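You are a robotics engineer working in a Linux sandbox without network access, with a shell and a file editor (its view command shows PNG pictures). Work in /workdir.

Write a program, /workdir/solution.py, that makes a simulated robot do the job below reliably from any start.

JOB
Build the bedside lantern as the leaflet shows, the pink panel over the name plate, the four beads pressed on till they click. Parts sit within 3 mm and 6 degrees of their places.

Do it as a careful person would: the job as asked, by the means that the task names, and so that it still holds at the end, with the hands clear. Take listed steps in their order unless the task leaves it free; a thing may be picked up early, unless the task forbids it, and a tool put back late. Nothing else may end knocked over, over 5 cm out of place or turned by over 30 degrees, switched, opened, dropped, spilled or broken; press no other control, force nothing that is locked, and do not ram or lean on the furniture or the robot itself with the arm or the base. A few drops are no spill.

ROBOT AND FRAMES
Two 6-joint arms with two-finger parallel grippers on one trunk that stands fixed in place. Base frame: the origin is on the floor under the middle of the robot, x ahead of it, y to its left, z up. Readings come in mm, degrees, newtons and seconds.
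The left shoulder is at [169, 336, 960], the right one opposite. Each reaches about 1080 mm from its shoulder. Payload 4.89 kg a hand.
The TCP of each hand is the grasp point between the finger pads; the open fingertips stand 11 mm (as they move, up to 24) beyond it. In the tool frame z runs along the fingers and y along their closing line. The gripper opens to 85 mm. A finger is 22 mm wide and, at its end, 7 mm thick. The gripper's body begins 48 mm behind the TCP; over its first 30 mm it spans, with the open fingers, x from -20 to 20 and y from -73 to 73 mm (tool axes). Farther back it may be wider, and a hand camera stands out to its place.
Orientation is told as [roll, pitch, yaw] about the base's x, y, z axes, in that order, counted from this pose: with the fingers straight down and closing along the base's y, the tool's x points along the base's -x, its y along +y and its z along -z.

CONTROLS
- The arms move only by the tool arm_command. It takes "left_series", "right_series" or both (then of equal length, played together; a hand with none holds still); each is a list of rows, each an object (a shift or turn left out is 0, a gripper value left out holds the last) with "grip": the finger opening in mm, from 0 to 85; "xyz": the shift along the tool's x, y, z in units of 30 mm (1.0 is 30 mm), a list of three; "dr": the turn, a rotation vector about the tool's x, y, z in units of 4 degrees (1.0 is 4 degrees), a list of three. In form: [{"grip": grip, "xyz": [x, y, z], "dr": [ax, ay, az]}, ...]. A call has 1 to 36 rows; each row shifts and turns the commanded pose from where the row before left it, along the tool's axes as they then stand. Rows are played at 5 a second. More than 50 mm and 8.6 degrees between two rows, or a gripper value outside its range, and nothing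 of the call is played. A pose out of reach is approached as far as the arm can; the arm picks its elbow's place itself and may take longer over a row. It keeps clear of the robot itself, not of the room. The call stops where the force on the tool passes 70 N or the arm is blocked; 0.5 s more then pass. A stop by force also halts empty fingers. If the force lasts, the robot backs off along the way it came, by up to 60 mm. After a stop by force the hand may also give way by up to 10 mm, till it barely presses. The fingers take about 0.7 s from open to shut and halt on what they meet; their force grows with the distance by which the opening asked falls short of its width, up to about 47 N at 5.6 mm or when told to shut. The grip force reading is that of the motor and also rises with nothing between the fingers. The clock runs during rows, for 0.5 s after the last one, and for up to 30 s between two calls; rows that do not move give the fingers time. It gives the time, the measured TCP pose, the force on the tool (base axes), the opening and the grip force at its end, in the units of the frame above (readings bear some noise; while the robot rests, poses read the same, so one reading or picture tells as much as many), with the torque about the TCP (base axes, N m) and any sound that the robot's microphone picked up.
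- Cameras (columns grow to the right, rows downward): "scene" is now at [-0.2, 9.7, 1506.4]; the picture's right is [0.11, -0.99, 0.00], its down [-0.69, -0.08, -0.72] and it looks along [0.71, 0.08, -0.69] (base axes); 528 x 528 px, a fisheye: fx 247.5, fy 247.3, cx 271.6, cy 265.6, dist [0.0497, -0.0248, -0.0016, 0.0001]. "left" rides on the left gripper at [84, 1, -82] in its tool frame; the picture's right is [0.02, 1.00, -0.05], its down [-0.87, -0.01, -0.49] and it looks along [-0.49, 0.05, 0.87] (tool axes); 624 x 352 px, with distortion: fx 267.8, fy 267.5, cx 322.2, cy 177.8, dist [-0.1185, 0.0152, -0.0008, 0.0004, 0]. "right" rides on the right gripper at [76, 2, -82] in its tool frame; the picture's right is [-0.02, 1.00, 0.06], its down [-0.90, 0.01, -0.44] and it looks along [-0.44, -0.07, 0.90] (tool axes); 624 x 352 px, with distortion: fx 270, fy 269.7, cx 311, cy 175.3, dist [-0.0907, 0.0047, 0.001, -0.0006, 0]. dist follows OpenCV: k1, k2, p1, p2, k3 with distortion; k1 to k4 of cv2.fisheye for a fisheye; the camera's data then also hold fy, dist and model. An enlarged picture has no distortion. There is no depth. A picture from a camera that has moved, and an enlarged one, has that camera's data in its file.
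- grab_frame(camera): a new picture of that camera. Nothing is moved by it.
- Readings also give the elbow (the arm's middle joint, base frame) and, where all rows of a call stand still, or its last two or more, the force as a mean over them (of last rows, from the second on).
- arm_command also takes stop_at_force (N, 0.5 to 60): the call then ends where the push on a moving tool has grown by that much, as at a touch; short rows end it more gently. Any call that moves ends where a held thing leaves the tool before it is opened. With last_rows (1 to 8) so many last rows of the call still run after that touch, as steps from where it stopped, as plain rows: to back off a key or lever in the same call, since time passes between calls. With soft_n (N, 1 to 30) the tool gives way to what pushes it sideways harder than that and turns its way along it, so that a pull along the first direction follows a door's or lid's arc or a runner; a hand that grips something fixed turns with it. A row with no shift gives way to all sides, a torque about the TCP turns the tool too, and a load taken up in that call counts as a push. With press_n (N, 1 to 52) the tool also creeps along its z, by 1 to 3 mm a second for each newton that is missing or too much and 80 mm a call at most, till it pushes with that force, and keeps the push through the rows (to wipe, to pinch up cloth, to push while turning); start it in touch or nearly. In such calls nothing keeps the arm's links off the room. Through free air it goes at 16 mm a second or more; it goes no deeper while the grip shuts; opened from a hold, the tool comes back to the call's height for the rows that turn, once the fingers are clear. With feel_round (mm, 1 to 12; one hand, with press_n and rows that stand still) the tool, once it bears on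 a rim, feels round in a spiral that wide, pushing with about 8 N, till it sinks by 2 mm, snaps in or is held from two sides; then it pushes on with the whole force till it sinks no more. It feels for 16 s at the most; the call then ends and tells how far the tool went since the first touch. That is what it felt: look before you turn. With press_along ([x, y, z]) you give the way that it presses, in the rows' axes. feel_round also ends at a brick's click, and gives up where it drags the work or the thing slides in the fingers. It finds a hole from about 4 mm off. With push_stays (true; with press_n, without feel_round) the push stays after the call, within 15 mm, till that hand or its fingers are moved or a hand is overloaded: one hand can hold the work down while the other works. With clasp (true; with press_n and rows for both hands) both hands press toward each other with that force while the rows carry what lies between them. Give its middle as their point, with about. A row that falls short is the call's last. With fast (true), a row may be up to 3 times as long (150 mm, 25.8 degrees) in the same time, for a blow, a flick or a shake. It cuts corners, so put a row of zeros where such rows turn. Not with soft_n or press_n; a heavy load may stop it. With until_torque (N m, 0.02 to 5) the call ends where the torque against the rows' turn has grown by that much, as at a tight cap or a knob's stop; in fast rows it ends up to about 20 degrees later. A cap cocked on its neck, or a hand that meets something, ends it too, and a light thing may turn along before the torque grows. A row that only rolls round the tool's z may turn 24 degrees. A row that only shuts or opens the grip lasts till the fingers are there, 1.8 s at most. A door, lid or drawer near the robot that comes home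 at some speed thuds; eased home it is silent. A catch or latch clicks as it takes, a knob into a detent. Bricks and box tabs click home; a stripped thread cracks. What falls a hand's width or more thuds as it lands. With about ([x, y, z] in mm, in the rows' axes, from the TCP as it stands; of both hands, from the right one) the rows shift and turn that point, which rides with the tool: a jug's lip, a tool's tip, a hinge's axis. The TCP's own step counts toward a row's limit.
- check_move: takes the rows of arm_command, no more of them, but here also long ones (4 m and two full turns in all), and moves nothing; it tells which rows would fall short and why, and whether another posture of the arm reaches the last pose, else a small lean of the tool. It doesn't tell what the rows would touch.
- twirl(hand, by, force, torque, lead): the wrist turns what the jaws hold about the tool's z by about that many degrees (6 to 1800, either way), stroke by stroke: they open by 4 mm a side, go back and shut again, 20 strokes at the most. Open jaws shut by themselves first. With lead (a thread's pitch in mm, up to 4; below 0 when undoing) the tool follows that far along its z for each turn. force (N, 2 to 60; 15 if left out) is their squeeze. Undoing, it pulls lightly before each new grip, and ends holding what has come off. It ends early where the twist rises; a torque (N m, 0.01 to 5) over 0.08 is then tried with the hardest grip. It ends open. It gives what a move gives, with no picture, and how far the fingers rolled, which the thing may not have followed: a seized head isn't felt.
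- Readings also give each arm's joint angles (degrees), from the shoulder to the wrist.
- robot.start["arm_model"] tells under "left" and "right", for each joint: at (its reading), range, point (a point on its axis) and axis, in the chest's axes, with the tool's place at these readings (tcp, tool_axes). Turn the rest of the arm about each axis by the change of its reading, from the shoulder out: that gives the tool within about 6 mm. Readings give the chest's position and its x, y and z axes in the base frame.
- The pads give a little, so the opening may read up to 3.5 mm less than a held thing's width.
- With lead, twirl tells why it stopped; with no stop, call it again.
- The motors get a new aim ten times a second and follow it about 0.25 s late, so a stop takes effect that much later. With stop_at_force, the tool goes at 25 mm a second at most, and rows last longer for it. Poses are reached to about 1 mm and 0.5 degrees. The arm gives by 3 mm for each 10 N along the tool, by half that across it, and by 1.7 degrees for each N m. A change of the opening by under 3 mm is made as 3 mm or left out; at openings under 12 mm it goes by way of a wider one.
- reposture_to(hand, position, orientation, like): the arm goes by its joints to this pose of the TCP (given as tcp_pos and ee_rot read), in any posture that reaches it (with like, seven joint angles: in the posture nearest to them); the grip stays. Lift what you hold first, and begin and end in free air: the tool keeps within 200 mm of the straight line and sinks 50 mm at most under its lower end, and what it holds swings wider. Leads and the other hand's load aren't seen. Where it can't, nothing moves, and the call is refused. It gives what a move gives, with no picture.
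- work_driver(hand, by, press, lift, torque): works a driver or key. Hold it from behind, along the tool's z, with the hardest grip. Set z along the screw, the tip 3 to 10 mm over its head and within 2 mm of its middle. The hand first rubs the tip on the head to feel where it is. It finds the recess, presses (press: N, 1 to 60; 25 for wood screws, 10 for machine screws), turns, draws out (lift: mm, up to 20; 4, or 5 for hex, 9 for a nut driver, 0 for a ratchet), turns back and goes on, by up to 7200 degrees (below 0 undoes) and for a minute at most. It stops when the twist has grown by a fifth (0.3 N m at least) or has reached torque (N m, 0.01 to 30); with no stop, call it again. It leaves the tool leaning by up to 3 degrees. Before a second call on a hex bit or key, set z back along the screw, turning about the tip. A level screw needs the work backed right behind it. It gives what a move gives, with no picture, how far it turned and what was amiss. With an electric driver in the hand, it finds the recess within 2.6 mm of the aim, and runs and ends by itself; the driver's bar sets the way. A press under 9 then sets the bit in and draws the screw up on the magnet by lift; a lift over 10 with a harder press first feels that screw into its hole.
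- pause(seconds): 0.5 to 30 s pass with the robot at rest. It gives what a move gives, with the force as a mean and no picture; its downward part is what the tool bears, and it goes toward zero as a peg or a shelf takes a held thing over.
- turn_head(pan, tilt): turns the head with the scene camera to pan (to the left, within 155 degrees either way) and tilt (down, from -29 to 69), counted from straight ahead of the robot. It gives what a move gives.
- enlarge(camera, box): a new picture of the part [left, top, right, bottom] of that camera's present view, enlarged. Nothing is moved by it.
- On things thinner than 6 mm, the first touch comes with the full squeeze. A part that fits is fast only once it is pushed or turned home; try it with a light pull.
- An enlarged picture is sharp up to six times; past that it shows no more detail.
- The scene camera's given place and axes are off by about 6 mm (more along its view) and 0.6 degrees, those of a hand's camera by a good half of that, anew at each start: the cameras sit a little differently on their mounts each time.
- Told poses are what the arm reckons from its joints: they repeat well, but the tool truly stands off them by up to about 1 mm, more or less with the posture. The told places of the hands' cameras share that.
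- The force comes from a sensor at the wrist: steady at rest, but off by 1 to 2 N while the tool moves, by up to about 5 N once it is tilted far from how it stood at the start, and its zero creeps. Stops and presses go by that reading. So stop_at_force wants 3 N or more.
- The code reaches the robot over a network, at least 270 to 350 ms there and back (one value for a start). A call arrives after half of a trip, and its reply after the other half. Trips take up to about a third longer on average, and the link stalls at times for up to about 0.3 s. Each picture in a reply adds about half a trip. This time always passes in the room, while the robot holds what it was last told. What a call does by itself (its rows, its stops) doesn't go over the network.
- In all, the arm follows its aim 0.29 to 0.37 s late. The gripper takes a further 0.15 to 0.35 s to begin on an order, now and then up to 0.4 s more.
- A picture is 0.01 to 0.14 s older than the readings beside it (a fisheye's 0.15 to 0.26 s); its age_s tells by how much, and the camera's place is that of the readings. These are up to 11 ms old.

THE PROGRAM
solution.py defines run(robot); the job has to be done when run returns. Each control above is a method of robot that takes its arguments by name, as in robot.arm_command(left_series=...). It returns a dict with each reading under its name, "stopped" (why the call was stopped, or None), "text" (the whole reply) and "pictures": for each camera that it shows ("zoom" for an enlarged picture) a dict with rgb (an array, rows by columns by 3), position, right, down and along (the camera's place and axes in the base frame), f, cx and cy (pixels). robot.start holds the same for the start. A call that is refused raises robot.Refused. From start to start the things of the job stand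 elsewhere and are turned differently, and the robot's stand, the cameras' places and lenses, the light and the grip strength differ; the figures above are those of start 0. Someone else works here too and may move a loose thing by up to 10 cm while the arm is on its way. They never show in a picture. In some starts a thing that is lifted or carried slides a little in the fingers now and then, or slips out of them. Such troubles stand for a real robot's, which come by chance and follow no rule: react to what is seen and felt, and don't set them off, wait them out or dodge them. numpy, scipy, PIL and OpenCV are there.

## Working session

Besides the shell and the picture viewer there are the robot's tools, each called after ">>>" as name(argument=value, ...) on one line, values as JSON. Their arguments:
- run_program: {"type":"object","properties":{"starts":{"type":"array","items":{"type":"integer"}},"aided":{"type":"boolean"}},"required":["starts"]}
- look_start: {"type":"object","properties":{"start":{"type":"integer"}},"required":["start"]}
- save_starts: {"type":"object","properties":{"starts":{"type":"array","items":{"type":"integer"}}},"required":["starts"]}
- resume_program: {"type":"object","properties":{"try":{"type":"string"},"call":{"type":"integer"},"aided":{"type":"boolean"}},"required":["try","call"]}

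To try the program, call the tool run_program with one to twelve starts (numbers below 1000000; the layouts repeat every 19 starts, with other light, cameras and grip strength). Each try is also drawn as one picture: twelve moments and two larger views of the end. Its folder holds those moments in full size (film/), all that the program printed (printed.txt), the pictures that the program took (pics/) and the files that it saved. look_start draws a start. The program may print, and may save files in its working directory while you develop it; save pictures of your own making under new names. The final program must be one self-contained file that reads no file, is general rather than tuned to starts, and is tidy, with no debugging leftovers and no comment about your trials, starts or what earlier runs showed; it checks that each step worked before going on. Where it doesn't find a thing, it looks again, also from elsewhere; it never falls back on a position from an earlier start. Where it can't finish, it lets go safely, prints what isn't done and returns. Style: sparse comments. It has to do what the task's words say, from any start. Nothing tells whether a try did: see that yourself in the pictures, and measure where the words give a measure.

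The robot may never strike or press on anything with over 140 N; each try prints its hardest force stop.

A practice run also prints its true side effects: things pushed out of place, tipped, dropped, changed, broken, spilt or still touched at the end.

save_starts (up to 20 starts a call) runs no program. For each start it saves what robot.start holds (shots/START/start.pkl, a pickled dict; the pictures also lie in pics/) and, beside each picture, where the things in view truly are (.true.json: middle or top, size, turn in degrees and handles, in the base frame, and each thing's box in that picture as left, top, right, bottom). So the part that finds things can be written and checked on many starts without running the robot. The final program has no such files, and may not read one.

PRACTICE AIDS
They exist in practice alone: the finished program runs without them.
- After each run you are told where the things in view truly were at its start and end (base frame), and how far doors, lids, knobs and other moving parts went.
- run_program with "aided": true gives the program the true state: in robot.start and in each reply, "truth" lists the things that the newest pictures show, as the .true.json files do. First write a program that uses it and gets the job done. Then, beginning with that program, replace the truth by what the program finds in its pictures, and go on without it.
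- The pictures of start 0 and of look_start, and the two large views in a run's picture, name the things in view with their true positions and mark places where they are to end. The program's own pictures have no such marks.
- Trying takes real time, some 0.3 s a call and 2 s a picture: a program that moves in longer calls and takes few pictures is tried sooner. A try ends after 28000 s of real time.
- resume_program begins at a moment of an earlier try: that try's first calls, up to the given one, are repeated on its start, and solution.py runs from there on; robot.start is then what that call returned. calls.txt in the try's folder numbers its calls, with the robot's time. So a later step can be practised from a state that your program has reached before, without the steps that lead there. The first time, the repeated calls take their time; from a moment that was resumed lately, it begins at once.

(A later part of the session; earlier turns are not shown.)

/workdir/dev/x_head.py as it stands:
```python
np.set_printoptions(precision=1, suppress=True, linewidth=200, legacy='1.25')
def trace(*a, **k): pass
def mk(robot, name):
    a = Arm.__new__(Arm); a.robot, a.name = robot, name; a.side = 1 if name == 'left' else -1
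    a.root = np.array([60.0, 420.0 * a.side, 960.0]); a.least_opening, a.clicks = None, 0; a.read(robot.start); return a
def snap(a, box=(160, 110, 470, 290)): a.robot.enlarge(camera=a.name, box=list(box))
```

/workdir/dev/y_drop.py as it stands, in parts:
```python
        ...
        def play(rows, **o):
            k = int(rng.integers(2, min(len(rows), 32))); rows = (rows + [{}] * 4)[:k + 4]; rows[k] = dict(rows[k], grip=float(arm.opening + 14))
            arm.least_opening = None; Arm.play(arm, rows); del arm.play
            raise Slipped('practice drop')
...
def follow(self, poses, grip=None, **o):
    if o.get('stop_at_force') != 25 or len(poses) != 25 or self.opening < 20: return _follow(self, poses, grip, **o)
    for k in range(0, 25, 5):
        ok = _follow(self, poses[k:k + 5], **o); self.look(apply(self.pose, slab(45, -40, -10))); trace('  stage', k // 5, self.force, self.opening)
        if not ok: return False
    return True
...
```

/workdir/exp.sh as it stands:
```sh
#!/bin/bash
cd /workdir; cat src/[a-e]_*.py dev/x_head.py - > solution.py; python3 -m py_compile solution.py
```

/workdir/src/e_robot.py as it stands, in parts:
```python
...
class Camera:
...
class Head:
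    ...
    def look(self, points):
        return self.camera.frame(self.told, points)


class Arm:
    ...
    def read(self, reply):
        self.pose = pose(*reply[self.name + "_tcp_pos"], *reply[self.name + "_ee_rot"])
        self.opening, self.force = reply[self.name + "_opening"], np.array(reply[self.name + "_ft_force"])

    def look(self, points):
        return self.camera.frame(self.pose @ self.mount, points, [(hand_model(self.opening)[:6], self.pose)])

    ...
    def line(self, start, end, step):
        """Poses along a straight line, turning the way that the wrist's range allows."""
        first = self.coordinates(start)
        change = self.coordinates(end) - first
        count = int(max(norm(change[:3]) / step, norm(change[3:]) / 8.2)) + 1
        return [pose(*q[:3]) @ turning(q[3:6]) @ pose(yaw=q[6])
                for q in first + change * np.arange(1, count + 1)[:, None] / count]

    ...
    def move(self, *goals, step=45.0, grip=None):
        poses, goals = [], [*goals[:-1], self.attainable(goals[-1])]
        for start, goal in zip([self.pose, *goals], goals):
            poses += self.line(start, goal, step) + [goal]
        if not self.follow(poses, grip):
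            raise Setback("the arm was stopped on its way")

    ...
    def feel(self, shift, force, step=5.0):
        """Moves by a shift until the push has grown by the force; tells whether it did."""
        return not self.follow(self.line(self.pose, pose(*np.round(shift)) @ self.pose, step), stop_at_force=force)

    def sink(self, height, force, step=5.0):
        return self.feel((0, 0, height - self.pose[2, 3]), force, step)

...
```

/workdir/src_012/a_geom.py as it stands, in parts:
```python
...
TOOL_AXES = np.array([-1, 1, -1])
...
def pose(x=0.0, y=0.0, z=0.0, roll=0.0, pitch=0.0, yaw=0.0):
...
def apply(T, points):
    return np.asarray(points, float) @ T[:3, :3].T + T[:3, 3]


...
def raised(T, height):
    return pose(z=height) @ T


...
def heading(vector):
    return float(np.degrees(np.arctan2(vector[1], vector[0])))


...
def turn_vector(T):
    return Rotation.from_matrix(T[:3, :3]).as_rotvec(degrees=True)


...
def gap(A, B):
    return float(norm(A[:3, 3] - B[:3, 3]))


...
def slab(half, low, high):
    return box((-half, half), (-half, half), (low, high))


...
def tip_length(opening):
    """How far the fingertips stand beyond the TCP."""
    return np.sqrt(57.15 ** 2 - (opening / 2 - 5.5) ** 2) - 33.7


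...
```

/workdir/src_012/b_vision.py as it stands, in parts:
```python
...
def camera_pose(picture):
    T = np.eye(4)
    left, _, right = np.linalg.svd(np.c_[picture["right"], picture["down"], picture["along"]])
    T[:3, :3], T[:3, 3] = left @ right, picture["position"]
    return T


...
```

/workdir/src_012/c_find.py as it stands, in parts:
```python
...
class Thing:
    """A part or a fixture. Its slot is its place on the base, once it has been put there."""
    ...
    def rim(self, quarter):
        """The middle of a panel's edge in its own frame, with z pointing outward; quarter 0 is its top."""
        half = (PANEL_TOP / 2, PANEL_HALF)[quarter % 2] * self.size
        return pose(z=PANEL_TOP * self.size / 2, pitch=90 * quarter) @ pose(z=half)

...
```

>>> resume_program(try="013_start96", call=177, aided=true)

```text
start 96: the program ran to its end; ended at 490 s after 45 calls; force stops 0; side effects: ln green is still touched; picture: runs/015_start96/film.png
truly, at the start (base frame, mm): lantern base middle [646.0, 92.0, 751.0], turned 146.0 degrees; battery candle middle [588.0, 239.0, 772.0], turned 36.0 degrees; corner post middle [697.0, 419.0, 819.0], turned 95.0 degrees; corner post middle [701.0, 366.0, 819.0], turned -88.0 degrees; corner post middle [706.0, 312.0, 819.0], turned 95.0 degrees; corner post middle [711.0, 259.0, 819.0], turned -174.0 degrees; yellow lantern panel middle [705.0, -127.0, 796.0], turned -66.0 degrees; pink lantern panel middle [733.0, -235.0, 798.0], turned -69.0 degrees; green lantern panel middle [780.0, -218.0, 798.0], turned -69.0 degrees; blue lantern panel middle [742.0, -115.0, 798.0], turned -69.0 degrees; lantern roof middle [610.0, -232.0, 754.0], turned 105.0 degrees; roof bead middle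 [539.0, 391.0, 747.0], turned -31.0 degrees; roof bead middle [652.0, 320.0, 747.0], turned -118.0 degrees; roof bead middle [518.0, 253.0, 747.0], turned -147.0 degrees; roof bead middle [489.0, 402.0, 747.0], turned -168.0 degrees; lantern panel tray middle [661.0, -204.0, 746.0], turned -69.0 degrees
truly, at the end (base frame, mm): lantern base middle [646.0, 92.0, 751.0], turned 146.0 degrees; battery candle middle [647.0, 92.0, 797.0], turned 107.0 degrees; corner post middle [577.0, 79.0, 822.0], turned -124.0 degrees; corner post middle [659.0, 23.0, 822.0], turned 146.0 degrees; corner post middle [714.0, 105.0, 822.0], turned 146.0 degrees; corner post middle [633.0, 161.0, 822.0], turned -124.0 degrees; yellow lantern panel middle [665.0, -141.0, 758.0], turned -74.0 degrees; pink lantern panel middle [733.0, -235.0, 798.0], turned -70.0 degrees; green lantern panel middle [560.0, -8.0, 735.0], turned -34.0 degrees; blue lantern panel middle [741.0, -116.0, 798.0], turned -70.0 degrees; lantern roof middle [610.0, -232.0, 754.0], turned 105.0 degrees; roof bead middle [539.0, 391.0, 747.0], turned -31.0 degrees; lantern panel tray middle [661.0, -204.0, 746.0], turned -70.0 degrees; lantern post tray middle [617.0, 331.0, 747.0], turned -85.0 degrees; lantern leaflet middle [959.0, 36.0, 866.0], turned -88.0 degrees
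squeeze 3 2 free 8.6 F -2.8 4.0 dz -0.2
   12 F -0.4 -0.5 [563.0, -10.0, 735.0] 90 -34.0
   17 F -0.3 0.2 [563.0, -10.0, 735.0] 90 -34.0
   27 F -0.5 0.4 [563.0, -10.0, 735.0] 90 -34.0
squeeze 5 3 free 0.8 F -2.9 8.0 dz 1.1
   12 F 0.2 -0.2 [562.0, -9.0, 735.0] 90 -34.0
   17 F -0.9 0.3 [562.0, -9.0, 735.0] 90 -34.0
   27 F -1.0 0.8 [562.0, -9.0, 735.0] 90 -34.0
squeeze 2 1 free -0.6 F -1.1 1.9 dz 0.1
   12 F -0.6 -0.4 [562.0, -9.0, 735.0] 90 -34.0
   17 F -0.4 0.5 [562.0, -9.0, 735.0] 90 -34.0
   27 F -0.4 0.4 [563.0, -9.0, 735.0] 90 -34.0
squeeze 7 4 free 0.2 F -6.9 8.3 dz -0.4
   12 F -0.4 -1.7 [560.0, -8.0, 735.0] 90 -34.0
   17 F -0.7 0.1 [560.0, -8.0, 735.0] 90 -34.0
   27 F -1.0 0.4 [560.0, -8.0, 735.0] 90 -34.0
```

```bash
cd /workdir && (cat <<'E'
def truth(a, name='green'):
    r = a.robot.enlarge(camera=a.name, box=[60, 70, 560, 352])
    return [t for t in r['truth'] if name in t['name']][0]
def run(robot):
    h, a = mk(robot, 'right'), mk(robot, 'left')
    h.move(raised(h.pose, 200), pose(450, -400, 1050)); a.move(raised(a.pose, 40))
    for lean, g, squeeze, adv, step in ((3, 70, 4, 6, 2), (3, 70, 4, 8, 6), (8, 40, 4, 8, 3)):
        t = truth(a); p = Thing('green', 1.066, pose(*t['centre'][:2], 735.5, yaw=t['yaw']) @ pose(roll=90) @ pose(z=-56.4 * 1.066))
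        edge = max((p.pose @ p.rim(q) for q in (0, 2)), key=lambda T: norm(T[:2, 3] - (646, 92)))
        way = -edge[:3, 2]
        hand = pose(*edge[:3, 3] - 6 * way, yaw=heading(way) - 90) @ pose(roll=lean) @ pose(0, g / 2, tip_length(g))
        a.move(raised(hand, 30), grip=g); a.sink(hand[2, 3] - 6, 4, 2)
        low = raised(a.pose, -1); pushed = pose(*way * (6 + squeeze)) @ low; up = pose(*way * adv) @ raised(pushed, 22)
        print('low', (a.pose - hand)[2, 3])
        a.follow(a.line(low, pushed, 3) + a.line(pushed, up, step)); t = truth(a)
        print(lean, g, 'F %.1f %.1f' % (a.force @ way, a.force[2]), t['centre'], t['tilt'], t['yaw'])
        robot.pause(seconds=3); t = truth(a); print('  later', t['centre'], t['tilt'])
        a.move(pose(*-way * 10) @ a.pose)
E
) | ./exp.sh
```

```text
(no output)
```

>>> resume_program(try="013_start96", call=177, aided=true)

```text
start 96: the program ran to its end; ended at 475 s after 26 calls; force stops 0; side effects: none; picture: runs/016_start96/film.png
truly, at the start (base frame, mm): lantern base middle [646.0, 92.0, 751.0], turned 146.0 degrees; battery candle middle [588.0, 239.0, 772.0], turned 36.0 degrees; corner post middle [697.0, 419.0, 819.0], turned 95.0 degrees; corner post middle [701.0, 366.0, 819.0], turned -88.0 degrees; corner post middle [706.0, 312.0, 819.0], turned 95.0 degrees; corner post middle [711.0, 259.0, 819.0], turned -174.0 degrees; yellow lantern panel middle [705.0, -127.0, 796.0], turned -66.0 degrees; pink lantern panel middle [733.0, -235.0, 798.0], turned -69.0 degrees; green lantern panel middle [780.0, -218.0, 798.0], turned -69.0 degrees; blue lantern panel middle [742.0, -115.0, 798.0], turned -69.0 degrees; lantern roof middle [610.0, -232.0, 754.0],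 turned 105.0 degrees; roof bead middle [539.0, 391.0, 747.0], turned -31.0 degrees; roof bead middle [652.0, 320.0, 747.0], turned -118.0 degrees; roof bead middle [518.0, 253.0, 747.0], turned -147.0 degrees; roof bead middle [489.0, 402.0, 747.0], turned -168.0 degrees; lantern panel tray middle [661.0, -204.0, 746.0], turned -69.0 degrees
truly, at the end (base frame, mm): lantern base middle [649.0, 97.0, 751.0], turned 146.0 degrees; battery candle middle [650.0, 96.0, 797.0], turned 107.0 degrees; corner post middle [581.0, 84.0, 822.0], turned -124.0 degrees; corner post middle [662.0, 29.0, 822.0], turned 146.0 degrees; corner post middle [718.0, 110.0, 822.0], turned 146.0 degrees; corner post middle [636.0, 165.0, 822.0], turned -124.0 degrees; yellow lantern panel middle [705.0, -127.0, 796.0], turned -66.0 degrees; pink lantern panel middle [733.0, -235.0, 798.0], turned -70.0 degrees; green lantern panel middle [576.0, -6.0, 735.0], turned -34.0 degrees; blue lantern panel middle [741.0, -115.0, 798.0], turned -70.0 degrees; lantern roof middle [610.0, -232.0, 754.0], turned 105.0 degrees; roof bead middle [518.0, 253.0, 747.0], turned -147.0 degrees; lantern panel tray middle [661.0, -204.0, 746.0], turned -70.0 degrees; lantern post tray middle [617.0, 331.0, 747.0], turned -85.0 degrees; pink pyjama shorts middle [706.0, -496.0, 767.0], its own corners (two of the hem, then the upper outer ends) [[699.0, -542.0, 735.0], [827.0, -525.0, 735.0], [820.0, -421.0, 739.0], [670.0, -405.0, 736.0]], the middle of its top edge [780.0, -471.0, 735.0], 18% lying open; lantern leaflet middle [959.0, 36.0, 866.0], turned -88.0 degrees
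low -1.1585127008333984
3 70 F -0.8 -0.5 [570.0, -13.0, 735.0] 90 -34.0
  later [570.0, -13.0, 735.0] 90
low -1.458512700833353
3 70 F -0.6 -0.4 [571.0, -11.0, 735.0] 90 -34.0
  later [571.0, -11.0, 735.0] 90
low -0.65339409727153
8 40 F -0.4 -1.0 [576.0, -6.0, 735.0] 90 -34.0
  later [576.0, -6.0, 735.0] 90
```

```bash
cd /workdir && (cat <<'E'
def truth(a, name='green'):
    r = a.robot.enlarge(camera=a.name, box=[0, 0, 624, 352])
    return ([t for t in r['truth'] if name in t['name']] or [t for t in a.robot.grab_frame(camera='scene')['truth'] if name in t['name']])[0]
def run(robot):
    h, a = mk(robot, 'right'), mk(robot, 'left')
    h.move(raised(h.pose, 200), pose(450, -400, 1050)); a.move(raised(a.pose, 40))
    for name, g, T in (('back', 0, pose(roll=1) @ pose(0, -7.4, 0)), ('side', 40, pose(0, -11, 0, yaw=-90)), ('pad 5', 60, pose(roll=5) @ pose(0, 30, 0)), ('pad 14', 30, pose(roll=14) @ pose(0, 15, 0))):
        t = truth(a); p = Thing('green', 1.066, pose(*t['centre'][:2], 735.5, yaw=t['yaw']) @ pose(roll=90) @ pose(z=-56.4 * 1.066))
        edge = max((p.pose @ p.rim(q) for q in (0, 2)), key=lambda T: norm(T[:2, 3] - (746, 192)))
        way = -edge[:3, 2]
        hand = pose(*edge[:3, 3] - 6 * way, yaw=heading(way) - 90) @ T @ pose(z=tip_length(g))
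        a.move(raised(hand, 30), grip=g); a.sink(hand[2, 3] - 6, 4, 2)
        low = raised(a.pose, -1); last = low; print(name, 'low %.1f' % (a.pose - hand)[2, 3]); F0 = a.force
        for adv, up in ((11, 0), (14, 4), (17, 9), (20, 20)):
            to = pose(*way * adv) @ raised(low, up); a.pose = last; a.follow(a.line(last, to, 2)); last = to; t = truth(a)
            print('  ', adv, up, 'hand %.1f %.1f' % ((a.pose - low)[:3, 3] @ way - 6, (a.pose - low)[2, 3] - 1), 'F %.1f %.1f' % ((a.force - F0) @ way, a.force[2]), 'moved %.1f' % ((t['centre'] - p.middle) @ way), t['centre'][2], t['tilt'], t['yaw'])
        a.move(raised(pose(*-way * 10) @ a.pose, 20))
E
) | ./exp.sh
```

```text
(no output)
```

>>> resume_program(try="013_start96", call=177, aided=true)

```text
start 96: the program ran to its end; ended at 502 s after 50 calls; force stops 0; side effects: none; picture: runs/017_start96/film.png
truly, at the start (base frame, mm): lantern base middle [646.0, 92.0, 751.0], turned 146.0 degrees; battery candle middle [588.0, 239.0, 772.0], turned 36.0 degrees; corner post middle [697.0, 419.0, 819.0], turned 95.0 degrees; corner post middle [701.0, 366.0, 819.0], turned -88.0 degrees; corner post middle [706.0, 312.0, 819.0], turned 95.0 degrees; corner post middle [711.0, 259.0, 819.0], turned -174.0 degrees; yellow lantern panel middle [705.0, -127.0, 796.0], turned -66.0 degrees; pink lantern panel middle [733.0, -235.0, 798.0], turned -69.0 degrees; green lantern panel middle [780.0, -218.0, 798.0], turned -69.0 degrees; blue lantern panel middle [742.0, -115.0, 798.0], turned -69.0 degrees; lantern roof middle [610.0, -232.0, 754.0], turned 105.0 degrees; roof bead middle [539.0, 391.0, 747.0], turned -31.0 degrees; roof bead middle [652.0, 320.0, 747.0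], turned -118.0 degrees; roof bead middle [518.0, 253.0, 747.0], turned -147.0 degrees; roof bead middle [489.0, 402.0, 747.0], turned -168.0 degrees; lantern panel tray middle [661.0, -204.0, 746.0], turned -69.0 degrees
truly, at the end (base frame, mm): lantern base middle [659.0, 110.0, 751.0], turned 146.0 degrees; battery candle middle [659.0, 109.0, 797.0], turned 107.0 degrees; corner post middle [590.0, 97.0, 822.0], turned -124.0 degrees; corner post middle [672.0, 42.0, 822.0], turned 146.0 degrees; corner post middle [727.0, 123.0, 822.0], turned 146.0 degrees; corner post middle [646.0, 179.0, 822.0], turned -124.0 degrees; yellow lantern panel middle [705.0, -127.0, 796.0], turned -66.0 degrees; pink lantern panel middle [733.0, -235.0, 798.0], turned -70.0 degrees; green lantern panel middle [584.0, 9.0, 735.0], turned -34.0 degrees; blue lantern panel middle [741.0, -115.0, 798.0], turned -70.0 degrees; lantern roof middle [610.0, -232.0, 754.0], turned 105.0 degrees; roof bead middle [518.0, 253.0, 747.0], turned -147.0 degrees; lantern panel tray middle [661.0, -204.0, 746.0], turned -70.0 degrees; lantern post tray middle [617.0, 331.0, 747.0], turned -85.0 degrees; pink pyjama shorts middle [706.0, -496.0, 767.0], its own corners (two of the hem, then the upper outer ends) [[699.0, -542.0, 735.0], [827.0, -525.0, 735.0], [820.0, -421.0, 739.0], [670.0, -405.0, 736.0]], the middle of its top edge [780.0, -471.0, 735.0], 18% lying open; lantern leaflet middle [959.0, 36.0, 866.0], turned -88.0 degrees
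back low -1.3
   11 0 hand 4.8 0.1 F 0.2 -0.3 moved 2.2 735.0 90 -34.0
   14 4 hand 7.5 4.3 F -0.0 -0.5 moved 3.6 735.0 90 -34.0
   17 9 hand 10.0 9.1 F -0.4 -0.4 moved 3.6 735.0 90 -34.0
   20 20 hand 13.7 19.5 F -0.5 -0.4 moved 3.6 735.0 90 -34.0
side low -1.4
   11 0 hand 4.6 0.5 F -2.2 0.1 moved 3.6 735.0 90 -34.0
   14 4 hand 7.7 4.1 F -0.6 -0.4 moved 6.4 737.0 88 -34.0
   17 9 hand 10.8 8.9 F -0.2 -0.4 moved 6.4 735.0 90 -34.0
   20 20 hand 13.7 19.9 F -0.4 -0.1 moved 6.4 735.0 90 -34.0
pad 5 low -0.9
   11 0 hand 5.1 0.0 F -1.7 -0.5 moved 3.0 735.0 90 -34.0
   14 4 hand 7.5 3.1 F -1.7 -0.3 moved 5.0 737.0 88 -34.0
   17 9 hand 10.6 8.4 F -1.3 -0.3 moved 8.0 739.0 86 -34.0
   20 20 hand 14.1 20.0 F -0.0 -0.5 moved 8.9 735.0 90 -34.0
pad 14 low -0.1
   11 0 hand 4.7 0.1 F -1.7 -0.8 moved 3.0 735.0 90 -34.0
   14 4 hand 7.8 4.3 F -1.7 -0.6 moved 5.8 737.0 88 -34.0
   17 9 hand 11.0 9.4 F -1.2 -0.8 moved 9.4 740.0 85 -34.0
   20 20 hand 13.8 21.1 F 0.0 -0.8 moved 9.4 735.0 90 -34.0
```

```bash
cd /workdir && (cat <<'E'
G = 36.0
def tpath(panel, quarter, corner, spin, stages):
    edge, pivot = panel.pose @ panel.rim(quarter), panel.pose @ panel.rim(quarter + 2) @ pose(pitch=180)
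    pivot = pivot @ pose(yaw=180 * (pivot[2, 1] < 0))
    steps = np.vstack([stages[:2], *(np.linspace(a, b, 6)[1:] for a, b in zip(stages[1:], stages[2:]))])
    return pivot, [pivot @ pose(roll=-rise) @ pose(z=gap(edge, pivot) - push, roll=rise + lean - 90)
            @ pose(z=-depth, pitch=corner * twist) @ pose(yaw=-corner * swivel) @ pose(11 * corner, G / 2, tip_length(G), yaw=spin)
            for rise, push, lean, twist, swivel, depth in steps]
def truth(a, name='green'):
    r = a.robot.enlarge(camera=a.name, box=[0, 0, 624, 352])
    return ([t for t in r['truth'] if name in t['name']] or [t for t in a.robot.grab_frame(camera='scene')['truth'] if name in t['name']])[0]
def run(robot):
    a, h = mk(robot, 'right'), mk(robot, 'left')
    start, h0 = a.pose, h.pose
    for name, sw, ramp, opt in (('press3', 12, 0, 3), ('press5', 12, 0, 5), ('ramp', 12, 1, 0), ('line press4', 0, 0, 4), ('line ramp', 0, 1, 0), ('half+press3', 8, .5, 3)):
        a.move(raised(a.pose, 15)); h.move(raised(h.pose, 15))
        t = truth(a); p = Thing('green', 1.066, pose(*t['centre'][:2], 735.5, yaw=t['yaw']) @ pose(roll=90) @ pose(z=-56.4 * 1.066))
        stages = [(0, -6, 8, 0, sw, 0), (0, 0, 8, 0, sw, 0), (6, 2.5 * ramp, 8, 0, max(sw, 10), 0), (13, 5 * ramp, 8, 22, 12, 0), (38, 8 * ramp, 28, 22, 0, 0), (38, 4 * ramp, 28, 22, 0, 12)]
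        pivot, path = min((tpath(p, q, c, s, stages) for q in range(4) for c in (1, -1) for s in (0, 180)),
                              key=lambda o: gap(o[1][0], start) + 3 * norm(turn_vector(inv(o[1][0]) @ start)))
        stop = min((pivot @ pose(z=-8, roll=-90 - 40) @ pose(z=tip_length(0), yaw=s) for s in (0, 180)), key=lambda T: norm(turn_vector(inv(T) @ h0)))
        h.move(raised(stop, 20)); h.sink(stop[2, 3] - 10, 4, 2); h.follow([raised(h.pose, -2)])
        way = (path[1] - path[0])[:3, 3] / 6
        a.move(raised(path[0], 10)); a.sink(path[0][2, 3] - 5, 4, 2)
        low = a.pose; F0 = a.force
        if opt:
            o = dict(press_n=opt, press_along=(TOOL_AXES * (way @ a.pose[:3, :3])).tolist())
            a.play([{}] * 10, **o)
        else:
            o = {}; a.feel(way * 24, 3, 1); a.follow([pose(*way) @ a.pose])
        print(name, 'F %.1f %.1f' % ((a.force - F0) @ way, a.force[2]), 'went %.1f dz %.1f' % ((a.pose - low)[:3, 3] @ way - 6, (a.pose - low)[2, 3]), 'moved %.1f' % ((truth(a)['centre'] - p.middle) @ way))
        shift = pose(*(a.pose - path[1])[:3, 3])
        a.follow([shift @ T for T in path[2:12]], **o); t = truth(a)
        print('   F %.1f %.1f' % ((a.force - F0) @ way, a.force[2]), t['centre'], t['tilt'], t['yaw'], (a.pose - shift @ path[11])[:3, 3])
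        if opt: shift = pose(*(a.pose - path[11])[:3, 3] + 2 * way)
        a.follow([shift @ T for T in path[12:]]); t = truth(a)
        print('   F %.1f %.1f' % ((a.force - F0) @ way, a.force[2]), t['centre'], t['tilt'], t['yaw'])
        a.follow([pose(*-way * k) @ shift @ T for k, T in enumerate(path[:5:-1])])
        a.move(pose(*-way * 8) @ raised(path[0], 15))
E
) | ./exp.sh
```

```text
(no output)
```

>>> resume_program(try="013_start96", call=177, aided=true)

```text
start 96: the program ran to its end; ended at 604 s after 98 calls; force stops 0; side effects: the hand isn't clear of ln green; picture: runs/018_start96/film.png
truly, at the start (base frame, mm): lantern base middle [646.0, 92.0, 751.0], turned 146.0 degrees; battery candle middle [588.0, 239.0, 772.0], turned 36.0 degrees; corner post middle [697.0, 419.0, 819.0], turned 95.0 degrees; corner post middle [701.0, 366.0, 819.0], turned -88.0 degrees; corner post middle [706.0, 312.0, 819.0], turned 95.0 degrees; corner post middle [711.0, 259.0, 819.0], turned -174.0 degrees; yellow lantern panel middle [705.0, -127.0, 796.0], turned -66.0 degrees; pink lantern panel middle [733.0, -235.0, 798.0], turned -69.0 degrees; green lantern panel middle [780.0, -218.0, 798.0], turned -69.0 degrees; blue lantern panel middle [742.0, -115.0, 798.0], turned -69.0 degrees; lantern roof middle [610.0, -232.0, 754.0], turned 105.0 degrees; roof bead middle [539.0, 391.0, 747.0], turned -31.0 degrees; roof bead middle [652.0, 320.0, 747.0], turned -118.0 degrees; roof bead middle [518.0, 253.0, 747.0], turned -147.0 degrees; roof bead middle [489.0, 402.0, 747.0], turned -168.0 degrees; lantern panel tray middle [661.0, -204.0, 746.0], turned -69.0 degrees
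truly, at the end (base frame, mm): lantern base middle [646.0, 92.0, 751.0], turned 146.0 degrees; battery candle middle [647.0, 92.0, 797.0], turned 107.0 degrees; corner post middle [577.0, 79.0, 822.0], turned -124.0 degrees; corner post middle [659.0, 23.0, 822.0], turned 146.0 degrees; corner post middle [714.0, 105.0, 822.0], turned 146.0 degrees; corner post middle [633.0, 161.0, 822.0], turned -124.0 degrees; yellow lantern panel middle [705.0, -127.0, 796.0], turned -66.0 degrees; pink lantern panel middle [733.0, -235.0, 798.0], turned -70.0 degrees; green lantern panel middle [544.0, 2.0, 735.0], turned -34.0 degrees; blue lantern panel middle [741.0, -115.0, 798.0], turned -70.0 degrees; lantern roof middle [610.0, -232.0, 754.0], turned 105.0 degrees; roof bead middle [539.0, 391.0, 747.0], turned -31.0 degrees; roof bead middle [652.0, 320.0, 747.0], turned -118.0 degrees; roof bead middle [518.0, 253.0, 747.0], turned -147.0 degrees; lantern panel tray middle [661.0, -204.0, 746.0], turned -70.0 degrees; lantern post tray middle [617.0, 331.0, 747.0], turned -85.0 degrees
press3 F -0.6 0.1 went 2.8 dz 0.1 moved 1.4
   F -1.2 0.6 [568.0, -14.0, 735.0] 90 -34.0 [-6.4  3.9  0.1]
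   F -1.1 1.1 [568.0, -14.0, 735.0] 90 -34.0
press5 F -0.8 -0.2 went 7.3 dz 0.1 moved 5.0
   F -0.8 0.5 [563.0, -11.0, 735.0] 90 -34.0 [-9.9  7.5  0.3]
   F -1.3 0.1 [563.0, -11.0, 735.0] 90 -34.0
ramp F -0.5 2.6 went 15.8 dz 2.0 moved 10.8
   F -0.7 0.3 [555.0, -5.0, 735.0] 90 -34.0 [-0.5  0.6 -1.1]
   F -0.5 0.5 [555.0, -5.0, 735.0] 90 -34.0
line press4 F -0.9 0.1 went 5.6 dz 0.4 moved 3.0
   F -0.7 0.4 [552.0, -4.0, 735.0] 90 -34.0 [-9.1  4.8 -0.5]
   F -0.6 0.5 [552.0, -4.0, 735.0] 90 -34.0
line ramp F -0.4 3.3 went 11.8 dz 2.4 moved 10.0
   F -0.7 0.3 [545.0, 1.0, 735.0] 90 -34.0 [-0.9 -0.1 -1.5]
   F -1.0 0.3 [545.0, 1.0, 735.0] 90 -34.0
half+press3 F -0.4 -0.1 went 2.5 dz 0.2 moved 1.4
   F -0.6 0.5 [544.0, 2.0, 735.0] 90 -34.0 [-6.8  4.3 -0.3]
   F -0.7 0.4 [544.0, 2.0, 735.0] 90 -34.0
```

```bash
cd /workdir && (cat <<'E'
def run(robot):
    a, h = mk(robot, 'right'), mk(robot, 'left')
    pic = robot.grab_frame(camera='left')['pictures']['left']
    h.camera = Camera.__new__(Camera); c = h.camera; c.robot, c.name, c.lens = robot, 'left', pic; c.correction, c.gains, c.hue_shift = np.eye(4), np.ones(3), 0.0
    h.mount = inv(h.pose) @ camera_pose(pic)
    way = apply(pose(yaw=146), (1, 0, 0))
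    h.move(raised(h.pose, 10)); tip = h.pose @ pose(z=-23); h.move(tip @ pose(roll=-16) @ pose(z=23)); h.sink(730, 4, 2); h.follow([raised(h.pose, -4)])
    a.move(raised(a.pose, 10)); tip = pose(*apply(a.pose, (11, -18, -22)))
    a.move(pose(*-2 * way) @ tip @ pose(yaw=-11.2) @ inv(tip) @ a.pose); a.sink(740, 4, 2)
    start = last = a.pose; F0 = a.force
    for k in (8, 12, 14, 15, 16, 17, 18, 19, 20, 21, 22, 23, 24, 25, 26):
        a.pose = last; last = pose(*(way * k)) @ start; a.follow([last]); r = robot.pause(seconds=0.5); h.read(r); a.read(r)
        d = (a.pose - start)[:3, 3]
        h.look(apply(a.pose, slab(14, -30, -10) + (0, -20, 0))); t = [t for t in robot.enlarge(camera='right', box=[0, 0, 624, 352])['truth'] if 'green' in t['name']][0]
        print(k, '%.1f %.1f' % (d @ way, d[2]), 'F %.1f %.1f' % ((a.force - F0) @ way, a.force[2]), a.opening, 'helper %.1f %.1f z %.1f' % (h.force @ way, h.force[2], h.pose[2, 3]),
              'panel %.1f' % ((t['centre'] - np.array([569, -15, 0])) @ way), 'pad %.1f' % ((t['centre'] - apply(a.pose, (0, -a.opening / 2, -22))) @ way))
    print(t)
E
) | ./exp.sh
```

```text
(no output)
```

>>> resume_program(try="013_start96", call=177, aided=true)

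```text
start 96: the program ran to its end; ended at 484 s after 68 calls; force stops 0; side effects: ln green is still touched; picture: runs/019_start96/film.png
truly, at the start (base frame, mm): lantern base middle [646.0, 92.0, 751.0], turned 146.0 degrees; battery candle middle [588.0, 239.0, 772.0], turned 36.0 degrees; corner post middle [697.0, 419.0, 819.0], turned 95.0 degrees; corner post middle [701.0, 366.0, 819.0], turned -88.0 degrees; corner post middle [706.0, 312.0, 819.0], turned 95.0 degrees; corner post middle [711.0, 259.0, 819.0], turned -174.0 degrees; yellow lantern panel middle [705.0, -127.0, 796.0], turned -66.0 degrees; pink lantern panel middle [733.0, -235.0, 798.0], turned -69.0 degrees; green lantern panel middle [780.0, -218.0, 798.0], turned -69.0 degrees; blue lantern panel middle [742.0, -115.0, 798.0], turned -69.0 degrees; lantern roof middle [610.0, -232.0, 754.0], turned 105.0 degrees; roof bead middle [539.0, 391.0, 747.0], turned -31.0 degrees; roof bead middle [652.0, 320.0, 747.0], turned -118.0 degrees; roof bead middle [518.0, 253.0, 747.0], turned -147.0 degrees; roof bead middle [489.0, 402.0, 747.0], turned -168.0 degrees; lantern panel tray middle [661.0, -204.0, 746.0], turned -69.0 degrees
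truly, at the end (base frame, mm): lantern base middle [646.0, 92.0, 751.0], turned 146.0 degrees; battery candle middle [647.0, 92.0, 797.0], turned 107.0 degrees; corner post middle [577.0, 79.0, 822.0], turned -124.0 degrees; corner post middle [659.0, 23.0, 822.0], turned 146.0 degrees; corner post middle [714.0, 105.0, 822.0], turned 146.0 degrees; corner post middle [633.0, 161.0, 822.0], turned -124.0 degrees; yellow lantern panel middle [705.0, -127.0, 796.0], turned -66.0 degrees; pink lantern panel middle [733.0, -235.0, 798.0], turned -70.0 degrees; green lantern panel middle [560.0, -9.0, 735.0], turned -35.0 degrees; lantern roof middle [610.0, -232.0, 754.0], turned 105.0 degrees; lantern panel tray middle [661.0, -204.0, 746.0], turned -70.0 degrees; lantern post tray middle [617.0, 331.0, 747.0], turned -85.0 degrees; lantern leaflet middle [959.0, 36.0, 866.0], turned -88.0 degrees
8 7.7 0.2 F -0.8 -0.3 36.0 helper -0.3 0.8 z 754.7 panel 0.0 pad 44.2
12 12.0 1.0 F -1.3 2.7 36.0 helper -0.3 0.8 z 754.7 panel 3.6 pad 43.6
14 13.5 0.9 F -1.3 2.5 36.0 helper -0.5 0.9 z 754.7 panel 5.0 pad 43.4
15 14.2 1.0 F -1.2 2.5 36.0 helper -0.1 0.6 z 754.7 panel 5.8 pad 43.6
16 15.9 0.9 F -1.0 2.9 36.0 helper -0.1 0.7 z 754.7 panel 7.2 pad 43.3
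17 16.7 1.1 F -1.1 2.5 36.0 helper -0.2 0.7 z 754.7 panel 8.0 pad 43.3
18 17.9 1.1 F -1.6 2.9 36.5 helper 0.3 1.3 z 754.8 panel 8.6 pad 42.8
19 18.6 1.8 F -1.5 4.2 36.5 helper 0.5 1.7 z 755.0 panel 9.4 pad 43.0
20 18.9 1.8 F -1.7 4.7 36.5 helper 0.5 2.4 z 755.1 panel 9.4 pad 42.7
21 19.8 1.8 F -1.9 5.3 36.5 helper 0.8 3.0 z 755.3 panel 10.0 pad 42.5
22 20.9 2.2 F -2.4 5.4 36.5 helper 0.9 3.0 z 755.3 panel 10.0 pad 41.4
23 22.1 2.2 F -2.4 4.2 36.5 helper 1.2 3.2 z 755.4 panel 10.0 pad 40.2
24 23.2 2.4 F -2.9 4.2 36.5 helper 1.0 3.8 z 755.5 panel 10.8 pad 39.9
25 23.8 2.5 F -2.7 4.2 36.5 helper 1.5 3.9 z 755.6 panel 10.8 pad 39.3
26 25.1 2.4 F -2.6 4.0 36.5 helper 1.4 4.1 z 755.6 panel 10.8 pad 37.9
{'name': 'green lantern panel', 'centre': [560.0, -9.0, 735.0], 'size': [88.0, 3.0, 116.0], 'yaw': -35.0, 'tilt': 90, 'foot_top_z': [734.0, 737.0]}
```

```bash
cd /workdir && ls && wc -l src/* && cat build.sh && cat dev/y_drop.py dev/z_dev.py && cat ev.sh lg.sh
```

```text
__pycache__
build.sh
dev
ev.sh
exp.sh
lg.sh
m.jpg
m.png
mont.py
ov.py
pics
pz.py
runs
shots
solution.py
src
src_008
src_010
src_011
src_012
start0
summ.py
summ2.py
   246 src/a_geom.py
   229 src/b_vision.py
   212 src/c_find.py
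   201 src/d_world.py
   182 src/e_robot.py
   893 src/f_build.py
  1963 total
#!/bin/bash
cd /workdir
if [ "$1" = final ]; then cat src/[a-y]_*.py | grep -v '^\s*trace(' > solution.py; else cat src/[a-y]_*.py dev/z_dev.py > solution.py; fi
if [ "$1" = drop ]; then (echo "DROP=$2; SKIP=$3"; cat dev/y_drop.py) >> solution.py; fi
python3 -m py_compile solution.py && wc -l solution.py
# Practice harness only: the program itself opens the fingers during a carry, to exercise the pick-up code.
_insert = Builder.insert
def insert(self, arm, slot):
    th = self.world.held; done = STATE.setdefault('dropped', [])
    rng = STATE.setdefault('rng', np.random.default_rng(int(abs(self.robot.start['left_tcp_pos'][0]) * 10 + self.world.size * 1e5)))
    if th.kind in DROP and (th.kind, len(self.world.fitted)) not in done:
        done.append((th.kind, len(self.world.fitted)))
        def play(rows, **o):
            k = int(rng.integers(2, min(len(rows), 32))); rows = (rows + [{}] * 4)[:k + 4]; rows[k] = dict(rows[k], grip=float(arm.opening + 14))
            arm.least_opening = None; Arm.play(arm, rows); del arm.play
            raise Slipped('practice drop')
        arm.play = play
    return _insert(self, arm, slot)
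Builder.insert = insert
_assemble = Builder.assemble
def assemble(self):
    self.steps = [s for s in self.steps if s[0] not in SKIP]
    while self.open_steps():
        try: _assemble(self)
        except Setback as e:
            trace('GAVE UP', e); s = self.open_steps()[0]; self.steps = [x for x in self.steps if x[0] != s[0] or any(p.slot is x[1] for p in self.world.fitted)]
            if s[0] in ('post', 'roof'): return
Builder.assemble = assemble
_follow = Arm.follow
def follow(self, poses, grip=None, **o):
    if o.get('stop_at_force') != 25 or len(poses) != 25 or self.opening < 20: return _follow(self, poses, grip, **o)
    for k in range(0, 25, 5):
        ok = _follow(self, poses[k:k + 5], **o); self.look(apply(self.pose, slab(45, -40, -10))); trace('  stage', k // 5, self.force, self.opening)
        if not ok: return False
    return True
Arm.follow = follow


import pickle, time, traceback
np.set_printoptions(precision=2, suppress=True, linewidth=200, legacy='1.25')
LOG = []; STATE = dict(clock=0, truth=[]); SUMMARY = []
class Rec:
    def __init__(s, r): s.r = r; s.start = r.start; s.Refused = r.Refused; LOG.append(dict(call='start', args={}, out=_slim(r.start)))
    def __getattr__(s, n):
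        def f(**k):
            o = getattr(s.r, n)(**k)
            LOG.append(dict(call=n, args=k, out=_slim(o)))
            if 'clock' in o: STATE['clock'] = o['clock']
            if o.get('pictures'): STATE['truth'] = o.get('truth', [])
            if n == 'arm_command':
                extra = [l[:150] for l in o['text'].split('\n') if l.strip() and 'by as much as was asked' not in l and 'stops so far' not in l and not l.startswith(('left', 'right', 'clock', 'chest', 'head'))]
                if extra: trace('    says', extra)
            return o
        return f
def _slim(o): return {a: (b if a != 'pictures' else {c: {x: y for x, y in p.items() if x != 'rgb'} for c, p in b.items()}) for a, b in o.items()}
def trace(*a, check=None):
    if check is not None:
        c = [t for t in STATE['truth'] if 'size' in t and (t['name'].split()[0] if t['name'].endswith('panel') else t['name'].split()[-1]) == check.kind]
        if c:
            m = check.middle + (0, 0, 2.85 * check.size * (check.kind == 'base'))
            t = min(c, key=lambda t: norm(t['centre'] - m)); a += ('| err', m - t['centre'], 'tilt', t['tilt'])
    if str(a[0]).isupper(): SUMMARY.append('%d %s' % (len(LOG) - 1, ' '.join(map(str, a))[:110]))
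    print(len(LOG) - 1, '%.0fs' % STATE['clock'], *a)
_run = run
def run(robot):
    try: _run(Rec(robot))
    except Exception as e: print(traceback.format_exc()); SUMMARY.append('CRASH %r' % e)
    finally:
        pickle.dump(LOG, open('log.pkl', 'wb')); print('\n' * 2500); print('; '.join(SUMMARY)[:600], 'cpu %.0f' % time.process_time())
import sys
_frame = Camera.frame
def frame(self, *a, **k):
    v = _frame(self, *a, **k); v.log = LOG[-1]; b = STATE.get('b'); w = b and b.world
    v.log['cam'] = (self.correction.copy(), self.gains.copy(), self.hue_shift); v.log['ov'] = []
    if w:
        d = lambda t: t and dict(kind=t.kind, size=t.size, pose=t.pose.copy(), slot=t.slot, sure=t.sure, fallen=t.fallen)
        v.log['world'] = dict(base=d(w.base), held=d(w.held), level=w.level, in_hand=getattr(b, 'in_hand', None), **{n: [d(t) for t in getattr(w, n)] for n in ('fitted', 'loose', 'fixtures')})
    return v
Camera.frame = frame
_init = Builder.__init__
def init(self, r): _init(self, r); STATE['b'] = self
Builder.__init__ = init
_fit = fit
def fit(items, *a, **k):
    x, O = _fit(items, *a, **k)
    if sys._getframe(2).f_code.co_name != 'discover':
        for o, it in zip(O, items):
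            if len(o.points) and hasattr(o, 'edges') and hasattr(o.view, 'log'):
                T = it[2](x); o.view.log['ov'].append(np.c_[o.view.project(apply(T, o.points)), (abs(o.misses(T)+o.swell) < np.maximum(1.2, .5 / o.grain)) * o.trust].astype(np.float32))
    return x, O
#!/bin/bash
# ev.sh run from to
grep -E '^[0-9]+ [0-9]+s ([A-Z][A-Z]|  met|  opening|  stage|  placed|fetch|  fallen|  seen|  face)' /workdir/runs/$1/printed.txt | awk -v a=${2:-150} -v b=${3:-9999} '$1>=a && $1<=b' | grep -v "${4:-XXX}" | sed -E 's/array//g; s/([0-9]\.[0-9])[0-9]/\1/g; s/  */ /g; s/^([0-9]*) [0-9]*s/\1/; s/\[ /[/g; s/ \]/]/g; s/(fallen [a-z]* \[[0-9.]*)[^]]*\]/\1]/; s/[()]//g' | cut -c1-${W:-130}
#!/bin/bash
# lg.sh run from to [exclude]
awk -v a=$2 -v b=$3 '$1>=a && $1<=b && $2 ~ /s$/' /workdir/runs/$1/printed.txt | grep -v "${4:- found }" | sed 's/  */ /g; s/^\([0-9]*\) [0-9]*s/\1/; s/\[ /[/g; s/ \]/]/g' | cut -c1-${W:-170}
```

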